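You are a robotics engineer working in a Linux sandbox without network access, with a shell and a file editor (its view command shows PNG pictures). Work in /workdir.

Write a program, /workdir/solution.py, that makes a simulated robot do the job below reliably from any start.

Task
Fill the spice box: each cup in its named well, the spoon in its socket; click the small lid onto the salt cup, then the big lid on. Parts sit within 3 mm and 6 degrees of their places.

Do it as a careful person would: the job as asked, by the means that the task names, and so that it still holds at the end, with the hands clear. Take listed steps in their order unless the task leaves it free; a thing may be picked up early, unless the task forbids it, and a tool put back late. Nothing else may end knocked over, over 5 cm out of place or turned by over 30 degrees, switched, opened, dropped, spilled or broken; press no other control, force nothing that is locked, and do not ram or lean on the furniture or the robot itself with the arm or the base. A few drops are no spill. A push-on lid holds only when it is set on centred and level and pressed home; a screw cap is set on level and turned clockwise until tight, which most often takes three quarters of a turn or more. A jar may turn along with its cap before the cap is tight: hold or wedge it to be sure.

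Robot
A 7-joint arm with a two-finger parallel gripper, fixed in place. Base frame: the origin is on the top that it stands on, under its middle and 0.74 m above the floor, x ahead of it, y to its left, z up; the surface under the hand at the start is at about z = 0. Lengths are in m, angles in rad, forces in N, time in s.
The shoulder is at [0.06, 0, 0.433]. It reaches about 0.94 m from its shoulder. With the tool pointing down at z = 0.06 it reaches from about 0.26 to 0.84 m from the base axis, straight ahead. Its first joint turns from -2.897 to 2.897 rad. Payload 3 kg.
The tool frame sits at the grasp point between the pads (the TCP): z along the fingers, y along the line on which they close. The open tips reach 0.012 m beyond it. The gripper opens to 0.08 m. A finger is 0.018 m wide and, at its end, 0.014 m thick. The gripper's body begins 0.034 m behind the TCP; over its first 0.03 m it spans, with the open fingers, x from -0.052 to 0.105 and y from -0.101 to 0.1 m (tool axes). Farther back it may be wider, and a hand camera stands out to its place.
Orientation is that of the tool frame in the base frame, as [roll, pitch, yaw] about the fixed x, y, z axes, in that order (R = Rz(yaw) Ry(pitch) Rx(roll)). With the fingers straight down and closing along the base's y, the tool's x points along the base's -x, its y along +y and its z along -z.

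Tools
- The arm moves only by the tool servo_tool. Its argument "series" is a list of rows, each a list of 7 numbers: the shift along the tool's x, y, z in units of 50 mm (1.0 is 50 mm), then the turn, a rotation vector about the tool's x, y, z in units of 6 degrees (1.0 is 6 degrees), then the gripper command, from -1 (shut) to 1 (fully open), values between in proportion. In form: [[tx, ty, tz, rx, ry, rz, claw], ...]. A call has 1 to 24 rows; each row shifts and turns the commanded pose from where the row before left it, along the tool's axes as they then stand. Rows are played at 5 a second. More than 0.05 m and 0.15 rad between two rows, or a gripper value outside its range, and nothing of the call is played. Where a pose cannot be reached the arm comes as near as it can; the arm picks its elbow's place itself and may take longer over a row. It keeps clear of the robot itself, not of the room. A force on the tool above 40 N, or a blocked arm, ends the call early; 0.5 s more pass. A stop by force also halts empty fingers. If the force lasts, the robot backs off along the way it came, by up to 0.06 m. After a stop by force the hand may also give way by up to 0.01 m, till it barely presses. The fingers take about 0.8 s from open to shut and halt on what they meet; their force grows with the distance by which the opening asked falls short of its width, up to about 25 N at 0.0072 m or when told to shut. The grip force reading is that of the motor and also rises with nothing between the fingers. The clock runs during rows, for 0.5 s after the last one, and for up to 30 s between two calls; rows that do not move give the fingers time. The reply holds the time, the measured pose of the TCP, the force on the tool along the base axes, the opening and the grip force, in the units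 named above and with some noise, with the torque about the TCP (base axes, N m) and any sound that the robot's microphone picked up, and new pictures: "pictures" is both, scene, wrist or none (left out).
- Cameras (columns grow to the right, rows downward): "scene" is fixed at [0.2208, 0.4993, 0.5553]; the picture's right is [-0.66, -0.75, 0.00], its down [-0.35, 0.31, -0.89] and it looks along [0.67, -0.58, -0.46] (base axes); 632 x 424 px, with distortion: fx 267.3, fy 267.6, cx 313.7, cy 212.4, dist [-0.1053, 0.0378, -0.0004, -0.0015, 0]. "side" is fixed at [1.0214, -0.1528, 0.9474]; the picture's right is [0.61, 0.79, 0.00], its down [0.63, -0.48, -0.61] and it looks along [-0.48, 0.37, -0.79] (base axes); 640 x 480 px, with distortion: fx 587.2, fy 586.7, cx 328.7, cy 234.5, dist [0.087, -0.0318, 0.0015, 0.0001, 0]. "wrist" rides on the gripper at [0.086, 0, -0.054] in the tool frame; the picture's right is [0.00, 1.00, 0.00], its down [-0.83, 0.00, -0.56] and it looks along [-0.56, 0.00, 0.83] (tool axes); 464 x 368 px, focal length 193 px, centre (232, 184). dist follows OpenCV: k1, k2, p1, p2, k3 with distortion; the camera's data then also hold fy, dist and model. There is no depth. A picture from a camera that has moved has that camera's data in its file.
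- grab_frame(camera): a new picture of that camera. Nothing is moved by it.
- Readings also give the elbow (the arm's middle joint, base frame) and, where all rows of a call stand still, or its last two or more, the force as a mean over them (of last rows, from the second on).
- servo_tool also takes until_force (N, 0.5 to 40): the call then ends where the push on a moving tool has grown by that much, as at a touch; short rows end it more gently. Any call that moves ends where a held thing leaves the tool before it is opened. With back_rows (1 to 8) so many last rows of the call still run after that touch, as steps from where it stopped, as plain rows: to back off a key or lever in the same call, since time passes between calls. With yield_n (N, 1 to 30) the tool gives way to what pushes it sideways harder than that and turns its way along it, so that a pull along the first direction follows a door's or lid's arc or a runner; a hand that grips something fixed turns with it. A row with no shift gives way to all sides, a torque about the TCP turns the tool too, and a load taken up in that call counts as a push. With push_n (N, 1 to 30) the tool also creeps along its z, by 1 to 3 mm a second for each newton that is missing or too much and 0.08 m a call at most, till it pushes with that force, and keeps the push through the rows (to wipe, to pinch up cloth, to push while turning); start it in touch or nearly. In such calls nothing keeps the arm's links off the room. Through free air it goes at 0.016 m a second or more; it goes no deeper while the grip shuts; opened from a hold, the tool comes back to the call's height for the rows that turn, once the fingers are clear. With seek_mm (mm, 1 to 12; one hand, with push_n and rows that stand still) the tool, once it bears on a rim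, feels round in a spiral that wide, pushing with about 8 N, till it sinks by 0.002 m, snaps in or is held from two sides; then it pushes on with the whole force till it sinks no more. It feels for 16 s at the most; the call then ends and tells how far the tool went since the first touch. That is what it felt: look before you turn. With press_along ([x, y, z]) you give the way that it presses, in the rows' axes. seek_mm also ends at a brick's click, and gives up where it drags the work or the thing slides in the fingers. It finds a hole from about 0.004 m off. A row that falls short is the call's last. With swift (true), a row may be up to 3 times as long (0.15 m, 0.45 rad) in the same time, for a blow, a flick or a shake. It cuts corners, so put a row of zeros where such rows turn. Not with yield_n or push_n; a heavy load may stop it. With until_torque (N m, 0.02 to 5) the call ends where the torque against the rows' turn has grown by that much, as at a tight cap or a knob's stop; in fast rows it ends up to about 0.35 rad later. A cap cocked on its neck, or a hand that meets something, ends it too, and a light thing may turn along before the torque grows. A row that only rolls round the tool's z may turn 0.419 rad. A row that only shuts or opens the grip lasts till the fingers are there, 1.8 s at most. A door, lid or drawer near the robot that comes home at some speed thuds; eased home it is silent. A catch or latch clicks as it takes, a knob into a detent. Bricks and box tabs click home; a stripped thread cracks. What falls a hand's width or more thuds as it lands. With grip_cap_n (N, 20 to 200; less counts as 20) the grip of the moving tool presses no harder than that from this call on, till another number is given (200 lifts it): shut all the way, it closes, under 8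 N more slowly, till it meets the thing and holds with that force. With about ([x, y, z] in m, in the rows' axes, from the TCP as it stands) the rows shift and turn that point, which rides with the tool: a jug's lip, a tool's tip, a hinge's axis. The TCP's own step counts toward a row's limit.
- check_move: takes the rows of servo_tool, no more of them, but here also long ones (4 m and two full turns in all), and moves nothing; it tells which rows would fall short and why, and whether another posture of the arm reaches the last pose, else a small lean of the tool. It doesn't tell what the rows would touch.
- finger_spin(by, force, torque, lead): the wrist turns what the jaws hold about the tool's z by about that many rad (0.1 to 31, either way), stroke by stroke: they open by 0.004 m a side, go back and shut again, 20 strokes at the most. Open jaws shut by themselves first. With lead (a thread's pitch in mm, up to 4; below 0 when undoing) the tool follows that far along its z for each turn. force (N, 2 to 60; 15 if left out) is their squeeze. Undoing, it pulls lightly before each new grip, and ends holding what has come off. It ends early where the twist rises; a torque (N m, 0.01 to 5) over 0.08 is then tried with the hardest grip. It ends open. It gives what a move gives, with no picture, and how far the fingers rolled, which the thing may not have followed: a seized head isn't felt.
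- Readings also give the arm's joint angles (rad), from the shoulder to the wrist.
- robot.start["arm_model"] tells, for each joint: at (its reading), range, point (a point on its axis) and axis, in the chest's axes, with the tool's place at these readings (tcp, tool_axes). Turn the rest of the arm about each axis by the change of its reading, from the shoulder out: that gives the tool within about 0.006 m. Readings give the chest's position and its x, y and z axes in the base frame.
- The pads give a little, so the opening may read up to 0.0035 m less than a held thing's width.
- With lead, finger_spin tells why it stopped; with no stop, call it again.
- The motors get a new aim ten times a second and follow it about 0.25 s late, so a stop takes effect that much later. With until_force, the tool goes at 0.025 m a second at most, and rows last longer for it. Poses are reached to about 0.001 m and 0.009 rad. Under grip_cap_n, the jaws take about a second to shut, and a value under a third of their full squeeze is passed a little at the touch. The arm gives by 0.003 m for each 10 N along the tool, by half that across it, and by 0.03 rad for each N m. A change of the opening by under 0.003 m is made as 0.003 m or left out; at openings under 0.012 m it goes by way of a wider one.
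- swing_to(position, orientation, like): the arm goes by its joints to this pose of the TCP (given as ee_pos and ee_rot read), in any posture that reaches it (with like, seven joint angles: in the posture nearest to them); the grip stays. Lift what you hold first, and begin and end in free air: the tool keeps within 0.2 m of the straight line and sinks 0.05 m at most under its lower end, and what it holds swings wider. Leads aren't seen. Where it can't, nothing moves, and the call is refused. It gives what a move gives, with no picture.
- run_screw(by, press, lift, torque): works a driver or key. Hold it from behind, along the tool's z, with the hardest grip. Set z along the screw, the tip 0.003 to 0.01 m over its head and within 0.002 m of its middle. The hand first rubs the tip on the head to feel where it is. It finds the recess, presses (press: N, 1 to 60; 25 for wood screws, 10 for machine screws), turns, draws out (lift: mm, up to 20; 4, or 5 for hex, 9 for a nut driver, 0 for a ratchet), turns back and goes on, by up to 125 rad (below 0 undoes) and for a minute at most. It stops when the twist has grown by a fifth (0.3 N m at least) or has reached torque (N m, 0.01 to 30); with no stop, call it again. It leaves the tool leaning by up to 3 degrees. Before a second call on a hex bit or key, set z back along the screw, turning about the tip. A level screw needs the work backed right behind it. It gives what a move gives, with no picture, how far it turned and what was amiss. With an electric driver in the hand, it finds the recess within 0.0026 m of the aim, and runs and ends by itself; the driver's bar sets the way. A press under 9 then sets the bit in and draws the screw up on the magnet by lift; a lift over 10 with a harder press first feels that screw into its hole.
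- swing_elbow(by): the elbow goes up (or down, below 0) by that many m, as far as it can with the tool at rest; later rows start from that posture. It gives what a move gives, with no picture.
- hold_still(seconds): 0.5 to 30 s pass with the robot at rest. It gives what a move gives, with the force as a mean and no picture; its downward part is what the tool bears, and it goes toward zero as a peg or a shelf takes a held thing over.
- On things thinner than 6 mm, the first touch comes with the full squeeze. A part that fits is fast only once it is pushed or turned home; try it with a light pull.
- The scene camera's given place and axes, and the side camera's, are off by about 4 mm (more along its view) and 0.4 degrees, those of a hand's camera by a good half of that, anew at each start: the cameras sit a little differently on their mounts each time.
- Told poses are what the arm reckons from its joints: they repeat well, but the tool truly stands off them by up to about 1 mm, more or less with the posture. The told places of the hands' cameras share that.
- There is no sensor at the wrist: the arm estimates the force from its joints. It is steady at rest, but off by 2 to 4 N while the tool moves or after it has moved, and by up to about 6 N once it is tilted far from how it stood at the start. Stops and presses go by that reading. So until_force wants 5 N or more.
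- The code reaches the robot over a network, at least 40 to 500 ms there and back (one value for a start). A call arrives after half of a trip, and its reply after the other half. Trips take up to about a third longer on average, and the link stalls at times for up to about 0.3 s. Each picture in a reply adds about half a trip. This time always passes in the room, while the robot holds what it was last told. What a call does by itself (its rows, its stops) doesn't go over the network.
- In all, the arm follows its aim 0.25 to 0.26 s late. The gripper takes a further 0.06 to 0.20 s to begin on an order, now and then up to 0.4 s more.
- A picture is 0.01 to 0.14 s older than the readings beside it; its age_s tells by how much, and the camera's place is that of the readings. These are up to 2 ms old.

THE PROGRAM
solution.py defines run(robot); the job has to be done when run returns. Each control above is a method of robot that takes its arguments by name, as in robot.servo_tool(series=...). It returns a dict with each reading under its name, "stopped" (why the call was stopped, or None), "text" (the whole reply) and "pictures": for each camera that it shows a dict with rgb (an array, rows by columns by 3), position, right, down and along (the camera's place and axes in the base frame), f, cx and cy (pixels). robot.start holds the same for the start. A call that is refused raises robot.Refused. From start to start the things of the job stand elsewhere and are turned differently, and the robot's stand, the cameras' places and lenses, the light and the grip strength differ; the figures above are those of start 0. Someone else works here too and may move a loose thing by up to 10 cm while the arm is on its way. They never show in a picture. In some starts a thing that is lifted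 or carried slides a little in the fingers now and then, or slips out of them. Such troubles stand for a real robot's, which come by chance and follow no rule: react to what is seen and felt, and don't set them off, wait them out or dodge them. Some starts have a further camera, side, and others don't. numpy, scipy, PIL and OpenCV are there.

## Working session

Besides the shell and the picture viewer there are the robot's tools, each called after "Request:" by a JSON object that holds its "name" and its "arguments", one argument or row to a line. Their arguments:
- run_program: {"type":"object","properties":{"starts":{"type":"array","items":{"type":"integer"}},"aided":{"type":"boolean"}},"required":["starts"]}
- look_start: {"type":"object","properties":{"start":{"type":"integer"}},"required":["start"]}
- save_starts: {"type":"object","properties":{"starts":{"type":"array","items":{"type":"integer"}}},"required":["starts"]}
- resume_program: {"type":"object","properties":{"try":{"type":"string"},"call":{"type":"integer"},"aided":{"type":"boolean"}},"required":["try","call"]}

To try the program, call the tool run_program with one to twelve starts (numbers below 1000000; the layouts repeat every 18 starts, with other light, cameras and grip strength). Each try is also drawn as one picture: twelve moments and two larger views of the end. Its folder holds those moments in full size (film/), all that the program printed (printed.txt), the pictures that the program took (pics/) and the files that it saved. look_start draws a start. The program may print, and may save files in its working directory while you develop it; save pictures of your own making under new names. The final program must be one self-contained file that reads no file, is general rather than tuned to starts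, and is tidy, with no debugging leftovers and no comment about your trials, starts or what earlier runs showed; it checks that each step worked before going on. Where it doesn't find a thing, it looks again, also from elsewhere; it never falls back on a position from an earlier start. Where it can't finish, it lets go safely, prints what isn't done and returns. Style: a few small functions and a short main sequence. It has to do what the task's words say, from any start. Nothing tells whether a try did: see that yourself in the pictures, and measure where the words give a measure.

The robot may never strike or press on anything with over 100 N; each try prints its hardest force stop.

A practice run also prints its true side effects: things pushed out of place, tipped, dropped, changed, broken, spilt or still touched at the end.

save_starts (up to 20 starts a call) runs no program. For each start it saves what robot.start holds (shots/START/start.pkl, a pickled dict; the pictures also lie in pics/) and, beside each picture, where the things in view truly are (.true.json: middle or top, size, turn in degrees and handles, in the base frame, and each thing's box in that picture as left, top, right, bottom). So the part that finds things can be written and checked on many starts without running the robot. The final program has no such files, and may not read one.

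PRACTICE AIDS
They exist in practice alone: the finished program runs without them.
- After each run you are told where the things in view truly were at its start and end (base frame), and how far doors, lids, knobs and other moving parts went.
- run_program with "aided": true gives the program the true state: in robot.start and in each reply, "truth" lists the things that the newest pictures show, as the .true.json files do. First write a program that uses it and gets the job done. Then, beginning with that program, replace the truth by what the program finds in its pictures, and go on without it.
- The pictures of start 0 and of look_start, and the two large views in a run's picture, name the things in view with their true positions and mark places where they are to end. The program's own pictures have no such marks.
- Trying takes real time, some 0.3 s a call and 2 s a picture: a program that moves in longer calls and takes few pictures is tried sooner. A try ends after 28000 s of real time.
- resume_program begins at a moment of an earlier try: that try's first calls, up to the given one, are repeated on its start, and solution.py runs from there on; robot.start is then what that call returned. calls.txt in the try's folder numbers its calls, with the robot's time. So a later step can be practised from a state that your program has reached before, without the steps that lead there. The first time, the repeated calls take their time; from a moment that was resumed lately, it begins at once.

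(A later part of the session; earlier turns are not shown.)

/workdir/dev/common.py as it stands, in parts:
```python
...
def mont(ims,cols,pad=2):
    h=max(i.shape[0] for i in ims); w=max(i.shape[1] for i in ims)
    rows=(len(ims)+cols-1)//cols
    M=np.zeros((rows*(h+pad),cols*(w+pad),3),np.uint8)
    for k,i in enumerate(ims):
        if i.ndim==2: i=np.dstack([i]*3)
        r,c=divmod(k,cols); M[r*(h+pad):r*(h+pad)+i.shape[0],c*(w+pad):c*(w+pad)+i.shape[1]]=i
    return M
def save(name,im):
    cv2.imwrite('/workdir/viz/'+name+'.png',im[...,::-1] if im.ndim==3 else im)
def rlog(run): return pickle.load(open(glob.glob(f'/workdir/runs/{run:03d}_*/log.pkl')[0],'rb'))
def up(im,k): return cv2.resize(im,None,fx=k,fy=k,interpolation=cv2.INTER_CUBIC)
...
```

```bash
cd /workdir/dev; python3 -c "
from common import *
L=rlog(4)
print([l['tag'] for l in L])
ims=[l['pictures']['wrist']['rgb'] for l in L]
save('a',mont([ims[i] for i in (1,2,3,4,5,6,7,9)],4))
"
```

```text
['', 'pre', 'down', 'grip', 'lift', 'over', 'low', 'in', 'rel', 'up']
```

View /workdir/viz/a.png

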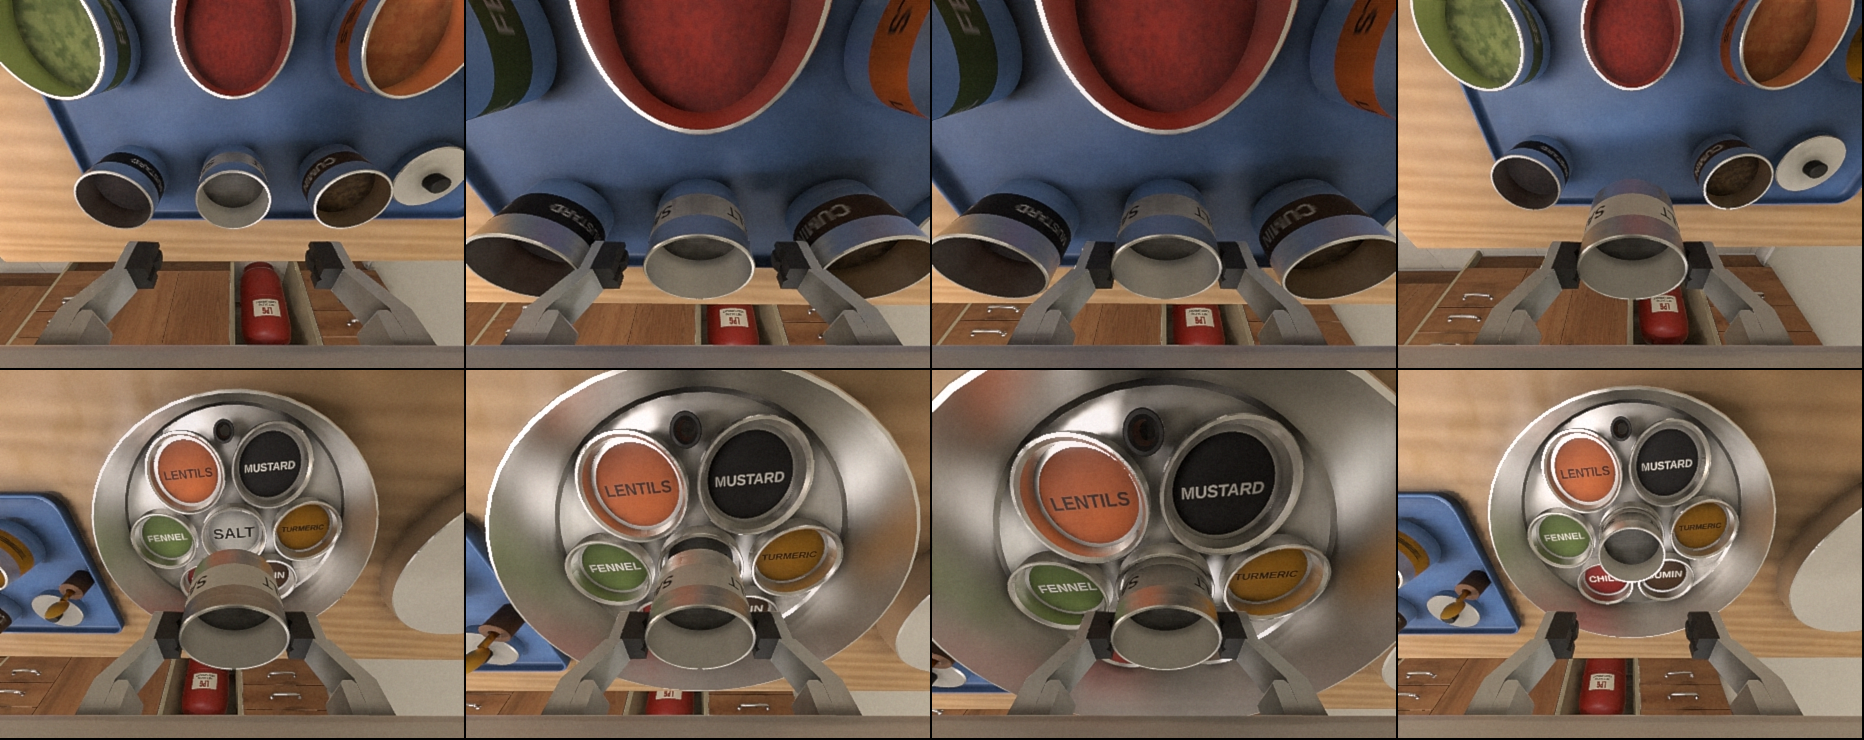

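```bash
cd /workdir/dev; cat > xlib.py <<'E'
import pickle
import numpy as np, cv2
from scipy.spatial.transform import Rotation as Rot
np.set_printoptions(precision=4,suppress=True,linewidth=200)
_f=open('dbg.txt','w')
def P(*a): print(*a,file=_f,flush=True)
def tool_rot(heading,tilt=0.0):
    R0=np.array([[-1.,0,0],[0,1,0],[0,0,-1]])
    return Rot.from_euler('z',heading).as_matrix()@Rot.from_euler('y',-tilt).as_matrix()@R0
class X:
    def __init__(s,robot):
        s.r=robot; s.last=robot.start; s.g=1.0; s.log=[]; s.truth={}
        s.take(robot.start); s.p,s.R=s.mp,s.mR
    def take(s,rep,tag=''):
        s.last=rep; s.mp=np.array(rep['ee_pos']); s.mR=Rot.from_euler('xyz',rep['ee_rot']).as_matrix()
        for t in rep.get('truth',[]): s.truth[t['name']]=t
        if rep.get('pictures'): s.log.append(dict(tag=tag,**rep))
        return rep
    def rows(s,p,R,step=0.045,turn=0.14):
        rv=Rot.from_matrix(s.R.T@R).as_rotvec()
        n=max(1,int(np.ceil(max(np.linalg.norm(p-s.p)/step,np.linalg.norm(rv)/turn))))
        out=[];Rc=s.R;poses=[]
        for i in range(n):
            out.append([*(Rc.T@(p-s.p)/n/0.05),*(rv/n/np.radians(6)),s.g])
            Rc=Rc@Rot.from_rotvec(rv/n).as_matrix(); poses.append((s.p+(p-s.p)*(i+1)/n,Rc))
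        return [[float(v) for v in r] for r in out],poses
    def say(s,tag,rep):
        extra=[l for l in rep['text'].split('\n') if not l.startswith(('t:','ee_','ft_','finger_gap','grip_force','joint','elbow','chest'))]
        P(tag,'t',rep['t'],'p',s.mp,'err',((s.mp-s.p)*1000).round(1),'F',rep['ft_force'],'gap',rep['finger_gap'],rep['grip_force'],' | '.join(e[:170] for e in extra).replace('the force on the tool changed by as much as was asked; the commanded pose now lies on the row\'s line, as far along as the tool got','TOUCH'))
    def go(s,p,R=None,step=0.045,g=None,pics=None,tag='',**kw):
        p=np.array(p,float); R=s.R if R is None else R
        if g is not None: s.g=g
        while True:
            rows,poses=s.rows(p,R,step); p0=s.p
            more=len(rows)>24
            a=dict(series=rows[:24],**kw)
            if pics and not more: a['pictures']=pics
            rep=s.take(s.r.servo_tool(**a),tag)
            s.p,s.R=poses[:24][-1]
            if rep['stopped']:
                d=(p-p0)/max(1e-9,np.linalg.norm(p-p0)); s.p=p0+d*(d@(s.mp-p0))
            if not more or rep['stopped']: break
        if tag: s.say(tag,rep)
        return rep
    def grip(s,g,n=1,pics=None,tag='',**kw):
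        s.g=g
        a=dict(series=[[0,0,0,0,0,0,g]]*n,**kw)
        if pics: a['pictures']=pics
        rep=s.take(s.r.servo_tool(**a),tag)
        if tag: s.say(tag,rep)
        return rep
    def tr(s,*names):
        s.take(dict(s.last,**s.r.grab_frame(camera='side')),'truth')
        for n in names:
            t=s.truth[n]; P('   TRUTH',n,t['centre'],t['yaw'],t['tilt'],t['foot_top_z'])
    def dump(s):
        pickle.dump(s.log,open('log.pkl','wb'))
def G(w): return w/0.04-1
E
cat > x3.py <<'E'
def run(robot):
    x=X(robot); T=x.truth; R=tool_rot(0); Z=lambda z:np.array([0,0,z])
    try:
        c=np.array([0.363,0.11,0.0]); b=np.array([0.254,0.505,0])
        x.go(c+Z(.12),R); x.go(c+Z(.046),step=0.02); x.grip(-1,tag='grip',grip_cap_n=20); x.go(c+Z(.12),step=0.02)
        x.go(b+Z(.12))
        for off in ([0.0015,0],[-0.0015,0],[0,0.0025],[0,-0.0025],[-0.0025,0],[0.0035,0],[0,0]):
            o=np.array([*off,0])
            x.go(b+o+Z(.07),step=0.02)
            x.go(b+o+Z(.04),step=0.005,tag='in %s'%off,until_force=6)
            x.tr('salt cup','spice box')
            x.go(b+o+Z(.07),step=0.02)
        x.go(b+Z(.04),step=0.005,tag='in',until_force=6)
        x.grip(G(0.06)); x.go(b+Z(.12),step=0.02)
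        # small lid
        c=np.array([0.365,0.28,0.0])
        x.go(c+Z(.10),g=G(0.04),pics='wrist',tag='sl pre'); x.go(c+Z(.05),step=0.02,pics='wrist',tag='sl pre')
        x.go(c+Z(.02),step=0.005,until_force=6,tag='sl touch',pics='wrist')
        x.go(x.p+Z(0.002),step=0.005)
        x.grip(-1,tag='sl grip',pics='wrist'); x.go(c+Z(.12),step=0.02,tag='sl lift',pics='wrist')
        x.go(b+Z(.12),pics='wrist',tag='sl over')
        x.go(b+Z(.085),pics='wrist',tag='sl low',step=0.02)
        x.go(b+Z(.055),step=0.005,until_force=6,tag='sl touch',pics='wrist'); x.tr('small lid','salt cup')
        for k in range(5):
            x.go(x.p-Z(0.002),step=0.002,tag='sl press'); x.tr('small lid')
        x.go(x.p+Z(0.008),step=0.004,tag='relax')
        x.grip(G(0.04),tag='rel',pics='wrist'); x.go(b+Z(.12),step=0.02,pics='wrist',tag='sl up'); x.tr('small lid','salt cup','spice box')
        # spoon: by its faces
        c=np.array([0.315,0.33,0.0]); R2=tool_rot(np.pi/2)
        x.go(c+Z(.12),R,g=G(0.04),pics='wrist',tag='sp a'); x.go(c+Z(.075),pics='wrist',tag='sp a')
        x.go(c+Z(.075),R2,pics='wrist',tag='sp b')
        x.go(c+Z(.055),step=0.01,pics='wrist',tag='sp down')
        x.grip(-1,tag='sp grip',pics='wrist'); x.go(c+Z(.12),step=0.01,pics='wrist',tag='sp lift'); x.tr('spice spoon')
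        a=np.radians(185); k=b+0.086*np.array([np.cos(a),np.sin(a),0])
        x.go(k+Z(.12),tool_rot(np.radians(5)),pics='wrist',tag='sp over')
        x.go(k+Z(.09),pics='wrist',tag='sp low',step=0.01); x.tr('spice spoon')
        x.go(k+Z(.05),step=0.004,until_force=5,tag='sp in',pics='wrist'); x.tr('spice spoon','spice box')
        x.grip(G(0.012),tag='rel',pics='wrist'); x.go(k+Z(.12),step=0.02,pics='wrist',tag='sp up'); x.tr('spice spoon','spice box')
        # big lid
        c=np.array([0.285,0.781,0]); h=np.arctan2(c[1],c[0]-0.06); R3=tool_rot(h,np.radians(20))
        x.go(b+Z(.15),tool_rot(h),g=1)
        x.go(c+Z(.12),R3,pics='wrist',tag='bl pre')
        x.go(c+Z(.046),step=0.01,pics='wrist',tag='bl down',until_force=6)
        x.grip(-1,tag='bl grip',pics='wrist'); x.go(c+Z(.12),step=0.01,pics='wrist',tag='bl lift'); x.tr('big lid')
        x.go(b+Z(.135),pics='both',tag='bl over'); x.tr('big lid')
        x.go(b+Z(.08),step=0.005,until_force=6,tag='bl touch',pics='wrist'); x.tr('big lid','spice box')
        for k in range(5):
            x.go(x.p-Z(0.002),step=0.002,tag='bl press'); x.tr('big lid')
        x.go(x.p+Z(0.008),step=0.004,tag='relax')
        x.grip(1,tag='rel'); x.go(b+Z(.2),step=0.02,pics='wrist',tag='bl up'); x.tr('big lid','spice box','spice spoon','small lid')
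    finally:
        x.dump()
E
cat xlib.py x3.py > ../solution.py
```

```text
(no output)
```

Request:
{"name": "run_program", "arguments": {
  "starts": [5],
  "aided": true
}}

```text
start 5: the program ran to its end; ended at 123 s after 99 calls; force stops 0; side effects: none; picture: runs/005_start5/film.png
truly, at the start (base frame, m): spice box middle [0.254, 0.505, 0.027], turned 95.0 degrees; salt cup middle [0.363, 0.11, 0.026], turned 90.0 degrees; turmeric cup middle [0.267, 0.28, 0.026], turned 90.0 degrees; mustard cup middle [0.363, 0.025, 0.026], turned 90.0 degrees; lentils cup middle [0.267, 0.195, 0.026], turned 90.0 degrees; fennel cup middle [0.267, 0.025, 0.026], turned 90.0 degrees; chilli cup middle [0.267, 0.11, 0.026], turned 90.0 degrees; cumin cup middle [0.363, 0.195, 0.026], turned 90.0 degrees; spice spoon middle [0.315, 0.33, 0.032], turned 90.0 degrees; small lid middle [0.365, 0.28, 0.015], turned 90.0 degrees; big lid middle [0.285, 0.781, 0.024], turned 93.0 degrees; blue tray middle [0.315, 0.165, 0.014], turned 90.0 degrees
truly, at the end (base frame, m): spice box middle [0.253, 0.505, 0.027], turned 95.0 degrees; salt cup middle [0.364, 0.109, 0.026], turned 90.0 degrees; turmeric cup middle [0.267, 0.28, 0.026], turned 90.0 degrees; mustard cup middle [0.363, 0.025, 0.026], turned 90.0 degrees; lentils cup middle [0.267, 0.195, 0.026], turned 90.0 degrees; fennel cup middle [0.267, 0.025, 0.026], turned 90.0 degrees; chilli cup middle [0.267, 0.11, 0.026], turned 90.0 degrees; cumin cup middle [0.363, 0.195, 0.026], turned 90.0 degrees; big lid middle [0.253, 0.505, 0.068], turned 93.0 degrees; blue tray middle [0.315, 0.165, 0.014], turned 90.0 degrees
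```

```bash
cd /workdir/runs; d=$(ls -d */ | tail -1); echo $d; cut -c1-230 $d/dbg.txt
```

```text
005_start5/
grip t 5.3 p [0.3629 0.1103 0.0462] err [-0.1  0.3  0.2] F [-0.3, 0.1, -0.3] gap 0.0536 18.3 mean force: [-0.22, 0.13, -0.16]
in [0.0015, 0] t 12.9 p [0.2551 0.5053 0.0424] err [-0.4  0.3  2.4] F [-0.9, 1.0, 1.6] gap 0.0 7.6 
   TRUTH salt cup [0.364, 0.109, 0.026] 90.0 0 [0.004, 0.048]
   TRUTH spice box [0.254, 0.505, 0.027] 95.0 0 [0.0, 0.054]
in [-0.0015, 0] t 17.1 p [0.2524 0.5052 0.0418] err [-0.1  0.2  1.8] F [-0.6, 1.7, 1.3] gap 0.0 6.4 
   TRUTH salt cup [0.364, 0.109, 0.026] 90.0 0 [0.004, 0.048]
   TRUTH spice box [0.254, 0.505, 0.027] 95.0 0 [0.0, 0.054]
in [0, 0.0025] t 21.4 p [0.2538 0.508  0.0418] err [-0.2  0.5  1.8] F [0.2, 0.4, 2.8] gap 0.0 7.0 
   TRUTH salt cup [0.364, 0.109, 0.026] 90.0 0 [0.004, 0.048]
   TRUTH spice box [0.254, 0.505, 0.027] 95.0 0 [0.0, 0.054]
in [0, -0.0025] t 25.6 p [0.254  0.503  0.0417] err [0.  0.5 1.7] F [0.4, 0.6, 2.8] gap 0.0 7.1 
   TRUTH salt cup [0.364, 0.109, 0.026] 90.0 0 [0.004, 0.048]
   TRUTH spice box [0.254, 0.505, 0.027] 95.0 0 [0.0, 0.054]
in [-0.0025, 0] t 29.9 p [0.2515 0.5054 0.0417] err [0.  0.4 1.7] F [-0.8, 0.9, 1.3] gap 0.0 7.3 
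   TRUTH salt cup [0.364, 0.109, 0.026] 90.0 0 [0.004, 0.048]
   TRUTH spice box [0.254, 0.505, 0.027] 95.0 0 [0.0, 0.054]
in [0.0035, 0] t 34.1 p [0.257  0.5055 0.0419] err [-0.5  0.5  1.9] F [-0.5, 0.2, 1.5] gap 0.0 7.0 
   TRUTH salt cup [0.364, 0.109, 0.026] 90.0 0 [0.004, 0.048]
   TRUTH spice box [0.254, 0.505, 0.027] 95.0 0 [0.0, 0.054]
in [0, 0] t 38.3 p [0.2537 0.5053 0.0417] err [-0.3  0.3  1.7] F [-1.5, 0.7, 1.4] gap 0.0 7.2 
   TRUTH salt cup [0.364, 0.109, 0.026] 90.0 0 [0.004, 0.048]
   TRUTH spice box [0.254, 0.505, 0.027] 95.0 0 [0.0, 0.054]
in t 41.7 p [0.2538 0.5052 0.0415] err [-0.2  0.2  1.5] F [0.4, 0.9, 2.4] gap 0.0 6.5 
sl pre t 46.5 p [0.3642 0.2791 0.1006] err [-0.8 -0.9  0.6] F [-0.2, 1.8, 0.5] gap 0.0403 0.0 
sl pre t 47.8 p [0.3642 0.2802 0.0505] err [-0.8  0.2  0.5] F [0.7, 1.7, 0.7] gap 0.0403 0.1 
sl touch t 49.8 p [0.3641 0.2802 0.0271] err [-0.9  0.2  0. ] F [-0.2, 2.3, 2.3] gap 0.0403 0.1 stopped in row 6: TOUCH
sl grip t 52.6 p [0.3648 0.2799 0.0288] err [-0.2 -0.1 -0.3] F [0.1, 1.8, 0.3] gap 0.0148 19.1 mean force: [0.03, 1.83, 0.34]
sl lift t 54.4 p [0.3638 0.2795 0.12  ] err [-1.2 -0.5  0. ] F [1.3, 0.9, -0.9] gap 0.0148 18.4 
sl over t 56.3 p [0.2539 0.5053 0.1216] err [-0.1  0.3  1.6] F [-0.3, -0.9, 0.0] gap 0.0148 18.6 
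sl low t 57.4 p [0.2541 0.5054 0.0856] err [0.1 0.4 0.6] F [-0.5, 0.5, 1.2] gap 0.0148 17.9 
sl touch t 59.6 p [0.2534 0.5056 0.0564] err [-0.6  0.6  1.4] F [-0.4, 1.7, 1.5] gap 0.0148 18.7 
   TRUTH small lid [0.254, 0.506, 0.042] 90.0 0 [0.032, 0.053]
   TRUTH salt cup [0.364, 0.109, 0.026] 90.0 0 [0.004, 0.048]
sl press t 61.0 p [0.2532 0.5053 0.054 ] err [-0.8  0.3  1. ] F [0.5, 1.5, 1.4] gap 0.0148 18.5 
   TRUTH small lid [0.253, 0.505, 0.04] 90.0 0 [0.029, 0.051]
sl press t 62.2 p [0.2535 0.5054 0.0525] err [-0.5  0.4  1.5] F [0.3, 1.4, 1.5] gap 0.0148 18.2 
   TRUTH small lid [0.253, 0.506, 0.039] 90.0 0 [0.028, 0.049]
sl press t 63.6 p [0.2533 0.5053 0.0501] err [-0.7  0.3  1.1] F [-0.2, 2.1, 2.2] gap 0.0148 18.4 
   TRUTH small lid [0.253, 0.505, 0.036] 90.0 0 [0.025, 0.047]
sl press t 64.9 p [0.2534 0.5056 0.0488] err [-0.6  0.6  1.8] F [-0.3, 1.9, 1.3] gap 0.0148 17.9 
   TRUTH small lid [0.253, 0.506, 0.035] 90.0 0 [0.024, 0.045]
sl press t 66.2 p [0.2533 0.5053 0.0463] err [-0.7  0.3  1.3] F [0.2, 1.7, 1.6] gap 0.0148 18.3 
   TRUTH small lid [0.253, 0.505, 0.032] 90.0 0 [0.021, 0.043]
relax t 67.5 p [0.2534 0.5053 0.0544] err [-0.6  0.3  1.4] F [0.0, 0.6, -1.4] gap 0.0148 18.7 
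rel t 68.8 p [0.2534 0.5053 0.0543] err [-0.6  0.3  1.3] F [0.0, 0.6, -1.2] gap 0.0396 0.1 mean force: [0.04, 0.63, -1.28]
sl up t 70.3 p [0.2539 0.5042 0.1206] err [-0.1 -0.8  0.6] F [-0.7, 0.7, -0.6] gap 0.0396 0.1 
   TRUTH small lid [0.253, 0.505, 0.029] 90.0 1 [0.017, 0.04]
   TRUTH salt cup [0.364, 0.109, 0.026] 90.0 0 [0.004, 0.048]
   TRUTH spice box [0.254, 0.505, 0.027] 95.0 0 [0.0, 0.054]
sp a t 72.3 p [0.3143 0.3292 0.1197] err [-0.7 -0.8 -0.3] F [0.3, 1.4, 0.7] gap 0.0396 0.0 
sp a t 73.2 p [0.3153 0.3304 0.0751] err [0.3 0.4 0.1] F [-0.1, 1.8, 1.3] gap 0.0396 0.0 
sp b t 76.3 p [0.3149 0.3297 0.0748] err [-0.1 -0.3 -0.2] F [-1.6, 1.8, 0.3] gap 0.0396 0.0 
sp down t 77.5 p [0.3149 0.33   0.0546] err [-0.1  0.  -0.4] F [-2.2, -1.2, 1.4] gap 0.0396 0.1 
sp grip t 79.6 p [0.3146 0.3301 0.0549] err [-0.4  0.1 -0.1] F [-2.0, -1.1, 1.0] gap 0.0044 25.0 mean force: [-2.14, -1.12, 1.01]
sp lift t 81.8 p [0.3146 0.3299 0.1198] err [-0.4 -0.1 -0.2] F [-0.3, 0.9, -0.7] gap 0.0044 25.4 
   TRUTH spice spoon [0.315, 0.33, 0.096] 90.0 0 [0.069, 0.124]
sp over t 85.1 p [0.1676 0.4974 0.1207] err [-0.5 -0.4  0.7] F [0.6, 0.5, 0.2] gap 0.0 8.3 stopped in row 11: the held thing left the tool; the commanded pose is now the measured one
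sp low t 86.7 p [0.1679 0.4974 0.0909] err [-0.4 -0.1  0.9] F [0.0, 0.8, 1.5] gap 0.0 8.3 
   TRUTH spice spoon [0.188, 0.515, 0.017] 23.0 107 [0.001, 0.034]
sp in t 89.7 p [0.168  0.4971 0.0509] err [-0.3 -0.4  0.9] F [-0.1, 1.2, 2.1] gap 0.0 8.3 
   TRUTH spice spoon [0.188, 0.515, 0.017] 23.0 107 [0.001, 0.034]
   TRUTH spice box [0.254, 0.505, 0.027] 95.0 0 [0.0, 0.054]
rel t 91.1 p [0.168 0.497 0.051] err [-0.3 -0.5  1. ] F [-0.1, 1.1, 2.1] gap 0.0118 0.0 mean force: [-0.05, 1.14, 2.09]
sp up t 92.6 p [0.1677 0.4964 0.1203] err [-0.6 -1.1  0.3] F [0.1, 0.3, -1.4] gap 0.0118 0.1 
   TRUTH spice spoon [0.188, 0.515, 0.017] 23.0 107 [0.001, 0.034]
   TRUTH spice box [0.254, 0.505, 0.027] 95.0 0 [0.0, 0.054]
bl pre t 97.5 p [0.2839 0.7804 0.1217] err [-1.1 -0.6  1.7] F [0.5, -0.8, -0.5] gap 0.0799 0.0 
bl down t 101.2 p [0.2837 0.7808 0.0471] err [-1.3 -0.2  1.1] F [-0.8, 0.6, 1.7] gap 0.0799 0.0 
bl grip t 103.8 p [0.2839 0.7807 0.047 ] err [-1.1 -0.3  1. ] F [-0.6, 0.5, 1.9] gap 0.0311 17.6 mean force: [-0.8, 0.57, 1.78]
bl lift t 106.2 p [0.2843 0.7807 0.1205] err [-0.7 -0.3  0.5] F [0.0, 0.7, -2.3] gap 0.0311 17.7 
   TRUTH big lid [0.284, 0.781, 0.098] 93.0 0 [0.074, 0.123]
bl over t 108.5 p [0.2538 0.5041 0.1357] err [-0.2 -0.9  0.7] F [0.4, 1.1, -0.5] gap 0.0311 18.1 
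   TRUTH big lid [0.254, 0.505, 0.113] 93.0 0 [0.088, 0.137]
bl touch t 111.8 p [0.2545 0.5046 0.0911] err [ 0.5 -0.4  0. ] F [-2.5, -2.8, 2.0] gap 0.0311 18.3 heard: snap | stopped in row 11: TOUCH
   TRUTH big lid [0.254, 0.506, 0.068] 93.0 0 [0.044, 0.093]
   TRUTH spice box [0.254, 0.506, 0.027] 95.0 0 [0.0, 0.054]
bl press t 113.2 p [0.2537 0.5049 0.0912] err [-0.3 -0.1  2.1] F [2.3, 0.1, 0.0] gap 0.0311 18.3 
   TRUTH big lid [0.254, 0.506, 0.068] 93.0 0 [0.044, 0.093]
bl press t 114.5 p [0.2535 0.5048 0.0911] err [-0.5 -0.2  4. ] F [-0.7, -0.2, 5.4] gap 0.0311 17.7 
   TRUTH big lid [0.254, 0.506, 0.068] 93.0 0 [0.044, 0.093]
bl press t 115.8 p [0.2535 0.5049 0.0911] err [-0.5 -0.1  6. ] F [-0.7, -1.7, 10.2] gap 0.0311 17.6 
   TRUTH big lid [0.254, 0.506, 0.068] 93.0 0 [0.044, 0.093]
bl press t 117.1 p [0.2535 0.5049 0.091 ] err [-0.5 -0.1  7.9] F [-1.7, -3.7, 15.1] gap 0.0311 17.4 
   TRUTH big lid [0.254, 0.506, 0.068] 93.0 0 [0.044, 0.093]
bl press t 118.4 p [0.2538 0.5053 0.0898] err [-0.2  0.3  8.7] F [-1.4, -4.2, 17.9] gap 0.0314 18.1 
   TRUTH big lid [0.254, 0.506, 0.068] 93.0 0 [0.044, 0.093]
relax t 119.7 p [0.2537 0.5044 0.09  ] err [-0.3 -0.6  0.9] F [2.5, 2.9, -1.5] gap 0.0311 18.1 
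rel t 121.2 p [0.2539 0.5046 0.091 ] err [-0.1 -0.4  1.9] F [0.8, 1.2, 0.8] gap 0.0799 0.0 mean force: [0.74, 1.39, 0.24]
bl up t 123.0 p [0.2539 0.5036 0.2013] err [-0.1 -1.4  1.3] F [0.3, 1.0, 0.5] gap 0.0799 0.0 
   TRUTH big lid [0.253, 0.505, 0.068] 93.0 0 [0.044, 0.093]
   TRUTH spice box [0.253, 0.505, 0.027] 95.0 0 [0.0, 0.054]
   TRUTH spice spoon [0.188, 0.515, 0.017] 23.0 107 [0.001, 0.034]
   TRUTH small lid [0.253, 0.505, 0.029] 90.0 1 [0.017, 0.04]
```

```bash
cd /workdir/dev; head -12 ../runs/005_start5/calls.txt | tr '\n' ';'; python3 -c "
from common import *
L=[l for l in rlog(5) if l['tag']!='truth']
print([(i,l['tag']) for i,l in enumerate(L)])
ims=[l['pictures']['wrist']['rgb'] for l in L]
save('a',mont([up(ims[i][150:330,142:322],2) for i in (2,4,5,11,12,13,14,15,16,17)],5))
save('b',mont([ims[i] for i in (18,21,22,24,26,27)],3))
"
```

```text
1 2.2 s servo_tool;2 3.7 s servo_tool;3 5.3 s servo_tool;4 6.8 s servo_tool;5 9.6 s servo_tool;6 10.8 s servo_tool;7 12.9 s servo_tool;8 13.1 s grab_frame;9 14.2 s servo_tool;10 15.1 s servo_tool;11 17.1 s servo_tool;12 17.3 s grab_frame;[(0, ''), (1, 'sl pre'), (2, 'sl pre'), (3, 'sl touch'), (4, 'sl grip'), (5, 'sl lift'), (6, 'sl over'), (7, 'sl low'), (8, 'sl touch'), (9, 'rel'), (10, 'sl up'), (11, 'sp a'), (12, 'sp a'), (13, 'sp b'), (14, 'sp down'), (15, 'sp grip'), (16, 'sp lift'), (17, 'sp over'), (18, 'sp low'), (19, 'sp in'), (20, 'rel'), (21, 'sp up'), (22, 'bl pre'), (23, 'bl down'), (24, 'bl grip'), (25, 'bl lift'), (26, 'bl over'), (27, 'bl touch'), (28, 'bl up')]
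```

View /workdir/viz/a.png

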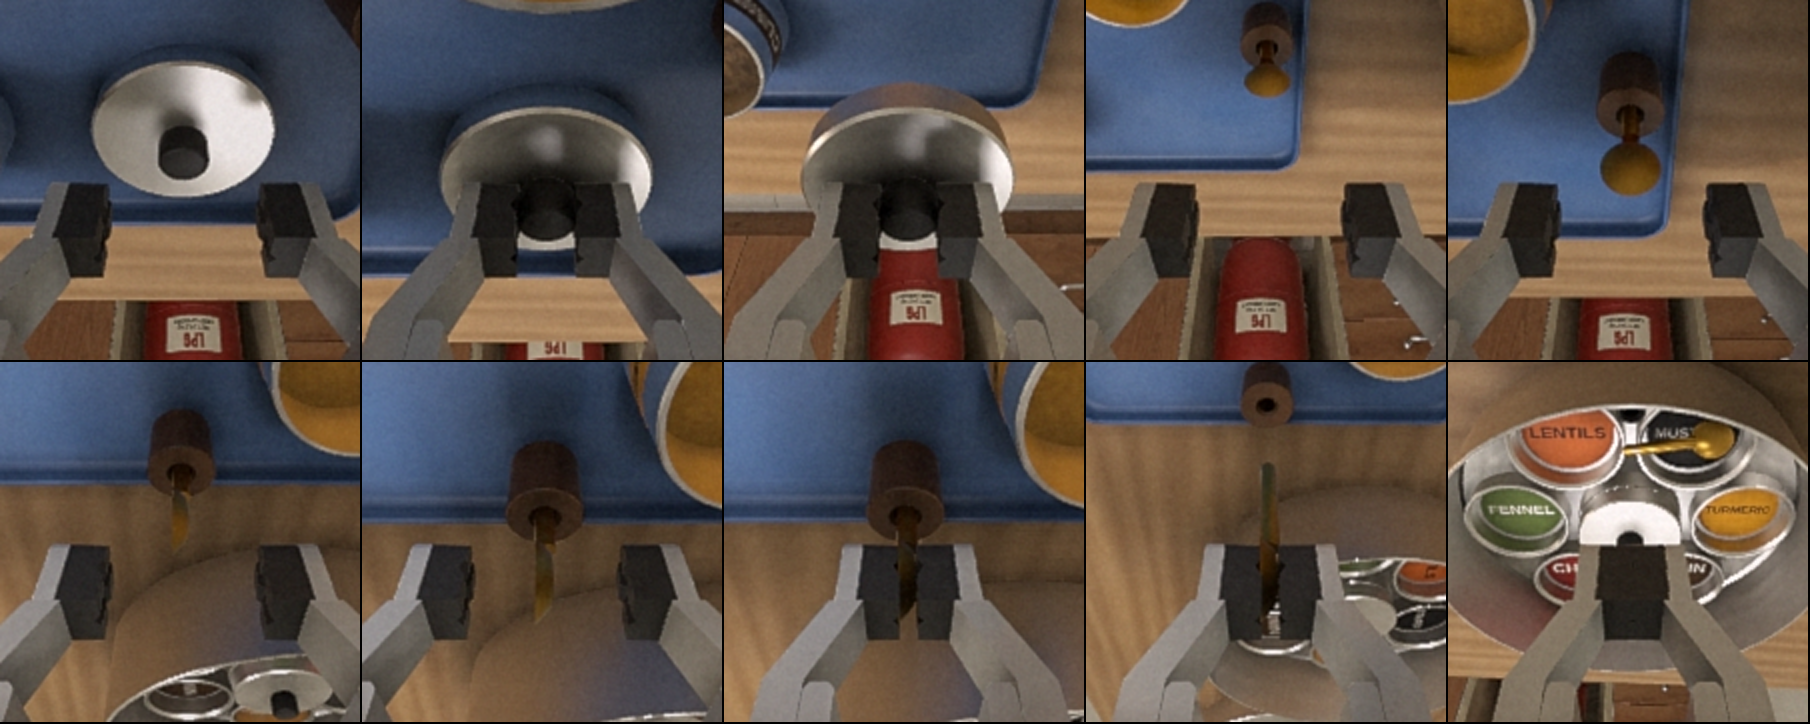

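View /workdir/viz/b.png

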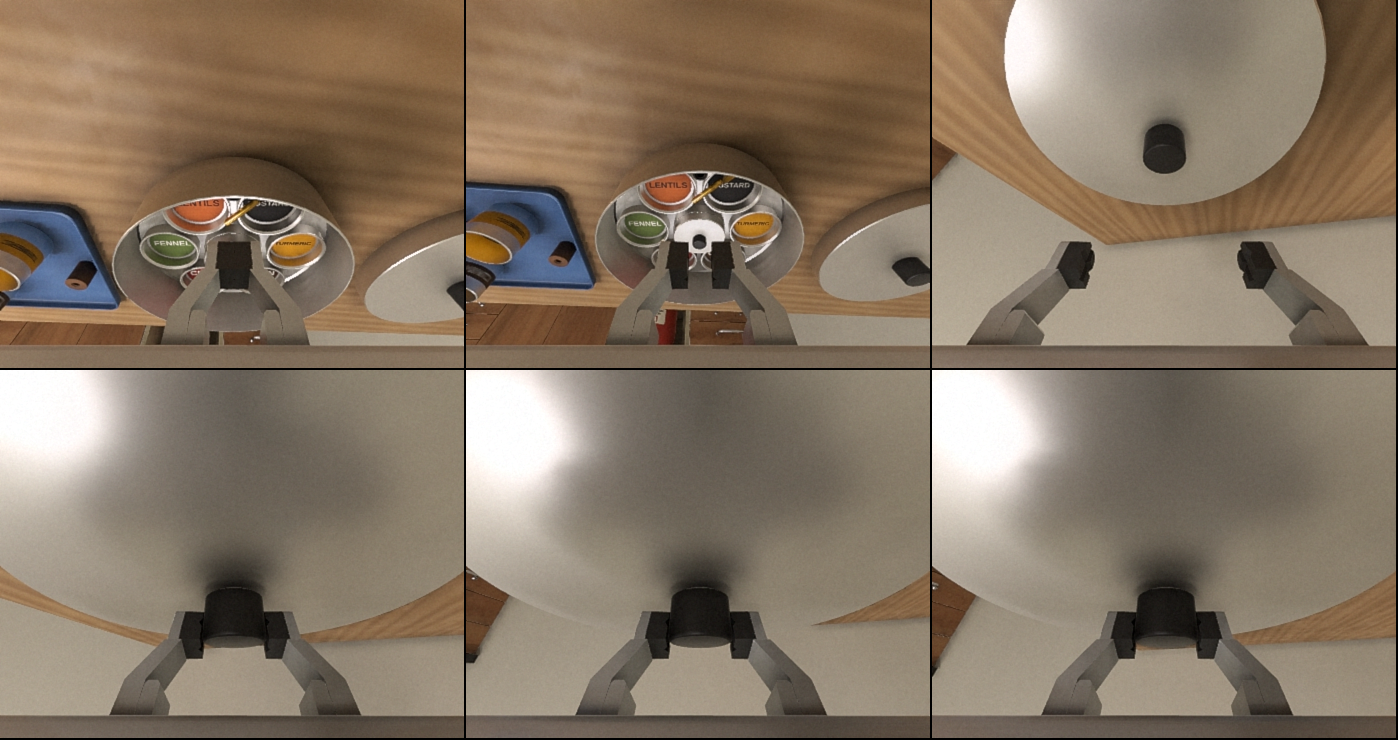

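```bash
cd /workdir/dev; cat > x4.py <<'E'
ANG=dict(turmeric=0,mustard=60,lentils=120,fennel=180,chilli=240,cumin=300)
Z=lambda z:np.array([0,0,z])
def az(p): return np.arctan2(p[1],p[0]-0.06)
def near(h,p):
    """heading equal to h mod pi that suits joint 7 at p"""
    d=(h-az(p)+np.radians(70))%np.pi-np.radians(70)
    return az(p)+d
def xy(x,n): c=np.array(x.truth[n]['centre']); c[2]=0; return c
def st(x,n,tag):
    t=x.truth[n]; r=x.last
    P('  ',tag,'t',r['t'],'rel',((np.array(t['centre'])-x.mp)*1000).round(0),'z',t['centre'][2],'tilt',t['tilt'],'gap',r['finger_gap'],r['grip_force'],'F',r['ft_force'],(r['stopped'] or '')[:60],r.get('heard',''))
def watch(x,prev):
    for n,t in x.truth.items():
        if n in prev and np.linalg.norm(np.array(t['centre'])-prev[n]['centre'])>0.004: P('MOVED',n,prev[n]['centre'],t['centre'],prev[n]['yaw'],t['yaw'],'t',x.last['t'],'tcp',x.mp)
def pick(x,n,z,w,h=None):
    for k in range(4):
        prev=dict(x.truth); c=xy(x,n)
        if x.truth[n]['tilt']>20 or x.truth[n]['foot_top_z'][0]>0.008: P('LOST',x.truth[n]); return False
        R=tool_rot(az(c) if h is None else near(h,c), np.radians(25) if np.hypot(c[0]-.06,c[1])>0.76 else 0)
        x.go([*x.p[:2],0.13]); x.go(c+Z(.13),R,g=G(w)); watch(x,prev)
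        if np.linalg.norm(xy(x,n)-c)>0.002: continue
        prev=dict(x.truth)
        x.go(c+Z(z),step=0.02); watch(x,prev)
        if np.linalg.norm(xy(x,n)-c)>0.002: continue
        x.grip(-1); st(x,n,'grip')
        x.go(c+Z(.115),step=0.02); st(x,n,'lift')
        if x.last['finger_gap']>0.002: return True
        P('SLIP at lift',x.truth[n])
    return False
def place(x,n,target,h,z,w,f=6):
    for k in range(3):
        prev={a:b for a,b in x.truth.items() if a!=n}; p=target()
        R=tool_rot(near(h,p)) if h is not None else x.R
        x.go(p+Z(.115),R); st(x,n,'over'); watch(x,prev)
        if x.last['finger_gap']<0.002: P('SLIP in carry',x.truth[n]); return False
        if np.linalg.norm(target()-p)<0.002: break
    off=np.array(x.truth[n]['centre'])-x.mp; off[2]=0
    x.go(p-off+Z(z+0.025),step=0.02); st(x,n,'low')
    x.go(p-off+Z(z-0.008),step=0.005,until_force=f); st(x,n,'in')
    if 'lid' in n:
        x.go(x.p-Z(0.008),step=0.002); st(x,n,'press'); x.go(x.p+Z(0.007))
    x.grip(G(w)); x.go(x.p+Z(0.06),step=0.02); P('   END',x.truth[n]['centre'],x.truth[n]['tilt'],'target',target())
    return True
def run(robot):
    x=X(robot)
    def inbox(r,a):
        a=np.radians(a+x.truth['spice box']['yaw']); return xy(x,'spice box')+r*np.array([np.cos(a),np.sin(a),0])
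    yaw=lambda:np.radians(x.truth['spice box']['yaw'])
    try:
        for n in ['salt']+list(ANG):
            nn=n+' cup'; P(nn)
            c=xy(x,nn)
            for k in range(2):
                if not pick(x,nn,0.045,0.068,np.radians(x.truth[nn]['yaw']+90)): break
                if place(x,nn,lambda:inbox(0.066*(n!='salt'),ANG.get(n,0)),yaw()+np.radians(ANG.get(n,0)),0.047,0.059): break
        n='spice spoon'; P(n)
        if pick(x,n,0.052,0.03,np.radians(x.truth[n]['yaw'])): place(x,n,lambda:inbox(0.086,90),yaw()+np.pi/2,0.056,0.010,5)
        n='small lid'; P(n)
        if pick(x,n,0.028,0.04): place(x,n,lambda:xy(x,'salt cup'),az(xy(x,'salt cup')),0.064,0.04)
        n='big lid'; P(n)
        if pick(x,n,0.043,0.06): place(x,n,lambda:xy(x,'spice box'),None,0.085,0.06)
    finally:
        x.dump()
E
cat xlib.py x4.py > ../solution.py
```

```text
(no output)
```

Request:
{"name": "run_program", "arguments": {
  "starts": [5,8,10,7],
  "aided": true
}}

```text
start 5: the program ran to its end; ended at 237 s after 144 calls; force stops 8, the hardest at 40 N; side effects: none; picture: runs/006_start5/film.png
truly, at the start (base frame, m): spice box middle [0.254, 0.505, 0.027], turned 95.0 degrees; salt cup middle [0.363, 0.11, 0.026], turned 90.0 degrees; turmeric cup middle [0.267, 0.28, 0.026], turned 90.0 degrees; mustard cup middle [0.363, 0.025, 0.026], turned 90.0 degrees; lentils cup middle [0.267, 0.195, 0.026], turned 90.0 degrees; fennel cup middle [0.267, 0.025, 0.026], turned 90.0 degrees; chilli cup middle [0.267, 0.11, 0.026], turned 90.0 degrees; cumin cup middle [0.363, 0.195, 0.026], turned 90.0 degrees; spice spoon middle [0.315, 0.33, 0.032], turned 90.0 degrees; small lid middle [0.365, 0.28, 0.015], turned 90.0 degrees;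 big lid middle [0.285, 0.781, 0.024], turned 93.0 degrees; blue tray middle [0.315, 0.165, 0.014], turned 90.0 degrees
truly, at the end (base frame, m): spice box middle [0.255, 0.486, 0.027], turned 94.0 degrees; salt cup middle [0.255, 0.486, 0.028], turned -176.0 degrees; turmeric cup middle [0.25, 0.552, 0.028], turned -176.0 degrees; mustard cup middle [0.195, 0.515, 0.028], turned -111.0 degrees; lentils cup middle [0.2, 0.448, 0.028], turned 126.0 degrees; fennel cup middle [0.256, 0.421, 0.038], turned -157.0 degrees; chilli cup middle [0.315, 0.456, 0.028], turned 38.0 degrees; cumin cup middle [0.311, 0.523, 0.028], turned -176.0 degrees; spice spoon middle [0.315, 0.337, 0.032], turned 29.0 degrees; small lid middle [0.371, 0.29, 0.015], turned 82.0 degrees; big lid middle [0.319, 0.78, 0.024], turned 94.0 degrees

start 8: the program ran to its end; ended at 182 s after 104 calls; force stops 0; side effects: none; picture: runs/006_start8/film.png
truly, at the start (base frame, m): spice box middle [0.563, 0.141, 0.027], turned 41.0 degrees; salt cup middle [0.334, -0.179, 0.026], turned 45.0 degrees; turmeric cup middle [0.387, 0.009, 0.026], turned 45.0 degrees; mustard cup middle [0.274, -0.239, 0.026], turned 45.0 degrees; lentils cup middle [0.327, -0.051, 0.026], turned 45.0 degrees; fennel cup middle [0.207, -0.171, 0.026], turned 45.0 degrees; chilli cup middle [0.267, -0.111, 0.026], turned 45.0 degrees; cumin cup middle [0.395, -0.119, 0.026], turned 45.0 degrees; spice spoon middle [0.456, 0.011, 0.032], turned 45.0 degrees; small lid middle [0.456, -0.06, 0.015], turned 45.0 degrees; big lid middle [0.73, 0.324, 0.024], turned 47.0 degrees; blue tray middle [0.339, -0.106, 0.014], turned 45.0 degrees
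truly, at the end (base frame, m): spice box middle [0.563, 0.142, 0.027], turned 41.0 degrees; salt cup middle [0.563, 0.141, 0.028], turned 131.0 degrees; turmeric cup middle [0.614, 0.186, 0.028], turned 131.0 degrees; mustard cup middle [0.55, 0.208, 0.028], turned -166.0 degrees; lentils cup middle [0.5, 0.164, 0.028], turned 66.0 degrees; fennel cup middle [0.513, 0.098, 0.028], turned 131.0 degrees; chilli cup middle [0.575, 0.076, 0.028], turned -172.0 degrees; cumin cup middle [0.627, 0.12, 0.028], turned 72.0 degrees; spice spoon middle [0.507, 0.206, 0.034], turned 130.0 degrees; small lid middle [0.563, 0.141, 0.054], turned 68.0 degrees; big lid middle [0.563, 0.142, 0.07], turned 46.0 degrees; blue tray middle [0.339, -0.106, 0.014], turned 45.0 degrees

start 10: the program ran to its end; ended at 317 s after 166 calls; force stops 0; side effects: cup salt on the floor; cup chilli on the floor; pressed on wally- with the arm or base; picture: runs/006_start10/film.png
truly, at the start (base frame, m): spice box middle [0.557, 0.141, 0.027], turned 46.0 degrees; salt cup middle [0.334, -0.179, 0.026], turned 45.0 degrees; turmeric cup middle [0.387, 0.009, 0.026], turned 45.0 degrees; mustard cup middle [0.274, -0.239, 0.026], turned 45.0 degrees; lentils cup middle [0.327, -0.051, 0.026], turned 45.0 degrees; fennel cup middle [0.207, -0.171, 0.026], turned 45.0 degrees; chilli cup middle [0.267, -0.111, 0.026], turned 45.0 degrees; cumin cup middle [0.395, -0.119, 0.026], turned 45.0 degrees; spice spoon middle [0.456, 0.011, 0.032], turned 45.0 degrees; small lid middle [0.456, -0.06, 0.015], turned 45.0 degrees; big lid middle [0.795, 0.31, 0.024], turned 26.0 degrees; blue tray middle [0.339, -0.106, 0.014], turned 45.0 degrees
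truly, at the end (base frame, m): spice box middle [0.557, 0.141, 0.027], turned 46.0 degrees; salt cup middle [0.672, -0.373, -0.718], turned 136.0 degrees; turmeric cup middle [0.387, 0.009, 0.026], turned 45.0 degrees; mustard cup middle [0.274, -0.239, 0.026], turned 45.0 degrees; lentils cup middle [0.327, -0.051, 0.026], turned 45.0 degrees; fennel cup middle [0.207, -0.171, 0.026], turned 45.0 degrees; chilli cup middle [0.609, -0.702, -0.713], turned 160.0 degrees; cumin cup middle [0.395, -0.119, 0.026], turned 45.0 degrees; spice spoon middle [0.456, 0.011, 0.032], turned 45.0 degrees; small lid middle [0.456, -0.06, 0.015], turned 45.0 degrees; big lid middle [0.795, 0.31, 0.024], turned 26.0 degrees; blue tray middle [0.339, -0.106, 0.014], turned 45.0 degrees

start 7: the program ran to its end; ended at 176 s after 107 calls; force stops 0; side effects: none; picture: runs/006_start7/film.png
truly, at the start (base frame, m): spice box middle [0.505, -0.258, 0.027], turned -1.0 degrees; salt cup middle [0.093, -0.358, 0.026], turned -2.0 degrees; turmeric cup middle [0.267, -0.269, 0.026], turned -2.0 degrees; mustard cup middle [0.008, -0.355, 0.026], turned -2.0 degrees; lentils cup middle [0.182, -0.266, 0.026], turned -2.0 degrees; fennel cup middle [0.012, -0.259, 0.026], turned -2.0 degrees; chilli cup middle [0.097, -0.262, 0.026], turned -2.0 degrees; cumin cup middle [0.178, -0.362, 0.026], turned -2.0 degrees; spice spoon middle [0.315, -0.319, 0.032], turned -2.0 degrees; small lid middle [0.263, -0.367, 0.015], turned -2.0 degrees; big lid middle [0.77, -0.272, 0.024], turned -9.0 degrees
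truly, at the end (base frame, m): spice box middle [0.505, -0.258, 0.027], turned -1.0 degrees; salt cup middle [0.505, -0.258, 0.028], turned 89.0 degrees; turmeric cup middle [0.572, -0.259, 0.028], turned 89.0 degrees; mustard cup middle [0.54, -0.201, 0.028], turned 149.0 degrees; lentils cup middle [0.472, -0.2, 0.028], turned 29.0 degrees; fennel cup middle [0.439, -0.257, 0.028], turned 88.0 degrees; chilli cup middle [0.471, -0.315, 0.028], turned 148.0 degrees; cumin cup middle [0.538, -0.316, 0.028], turned 32.0 degrees; spice spoon middle [0.507, -0.172, 0.034], turned -91.0 degrees; small lid middle [0.505, -0.258, 0.053], turned 29.0 degrees; big lid middle [0.505, -0.258, 0.068], turned -9.0 degrees; blue tray middle [0.15, -0.312, 0.014], turned -2.0 degrees
```

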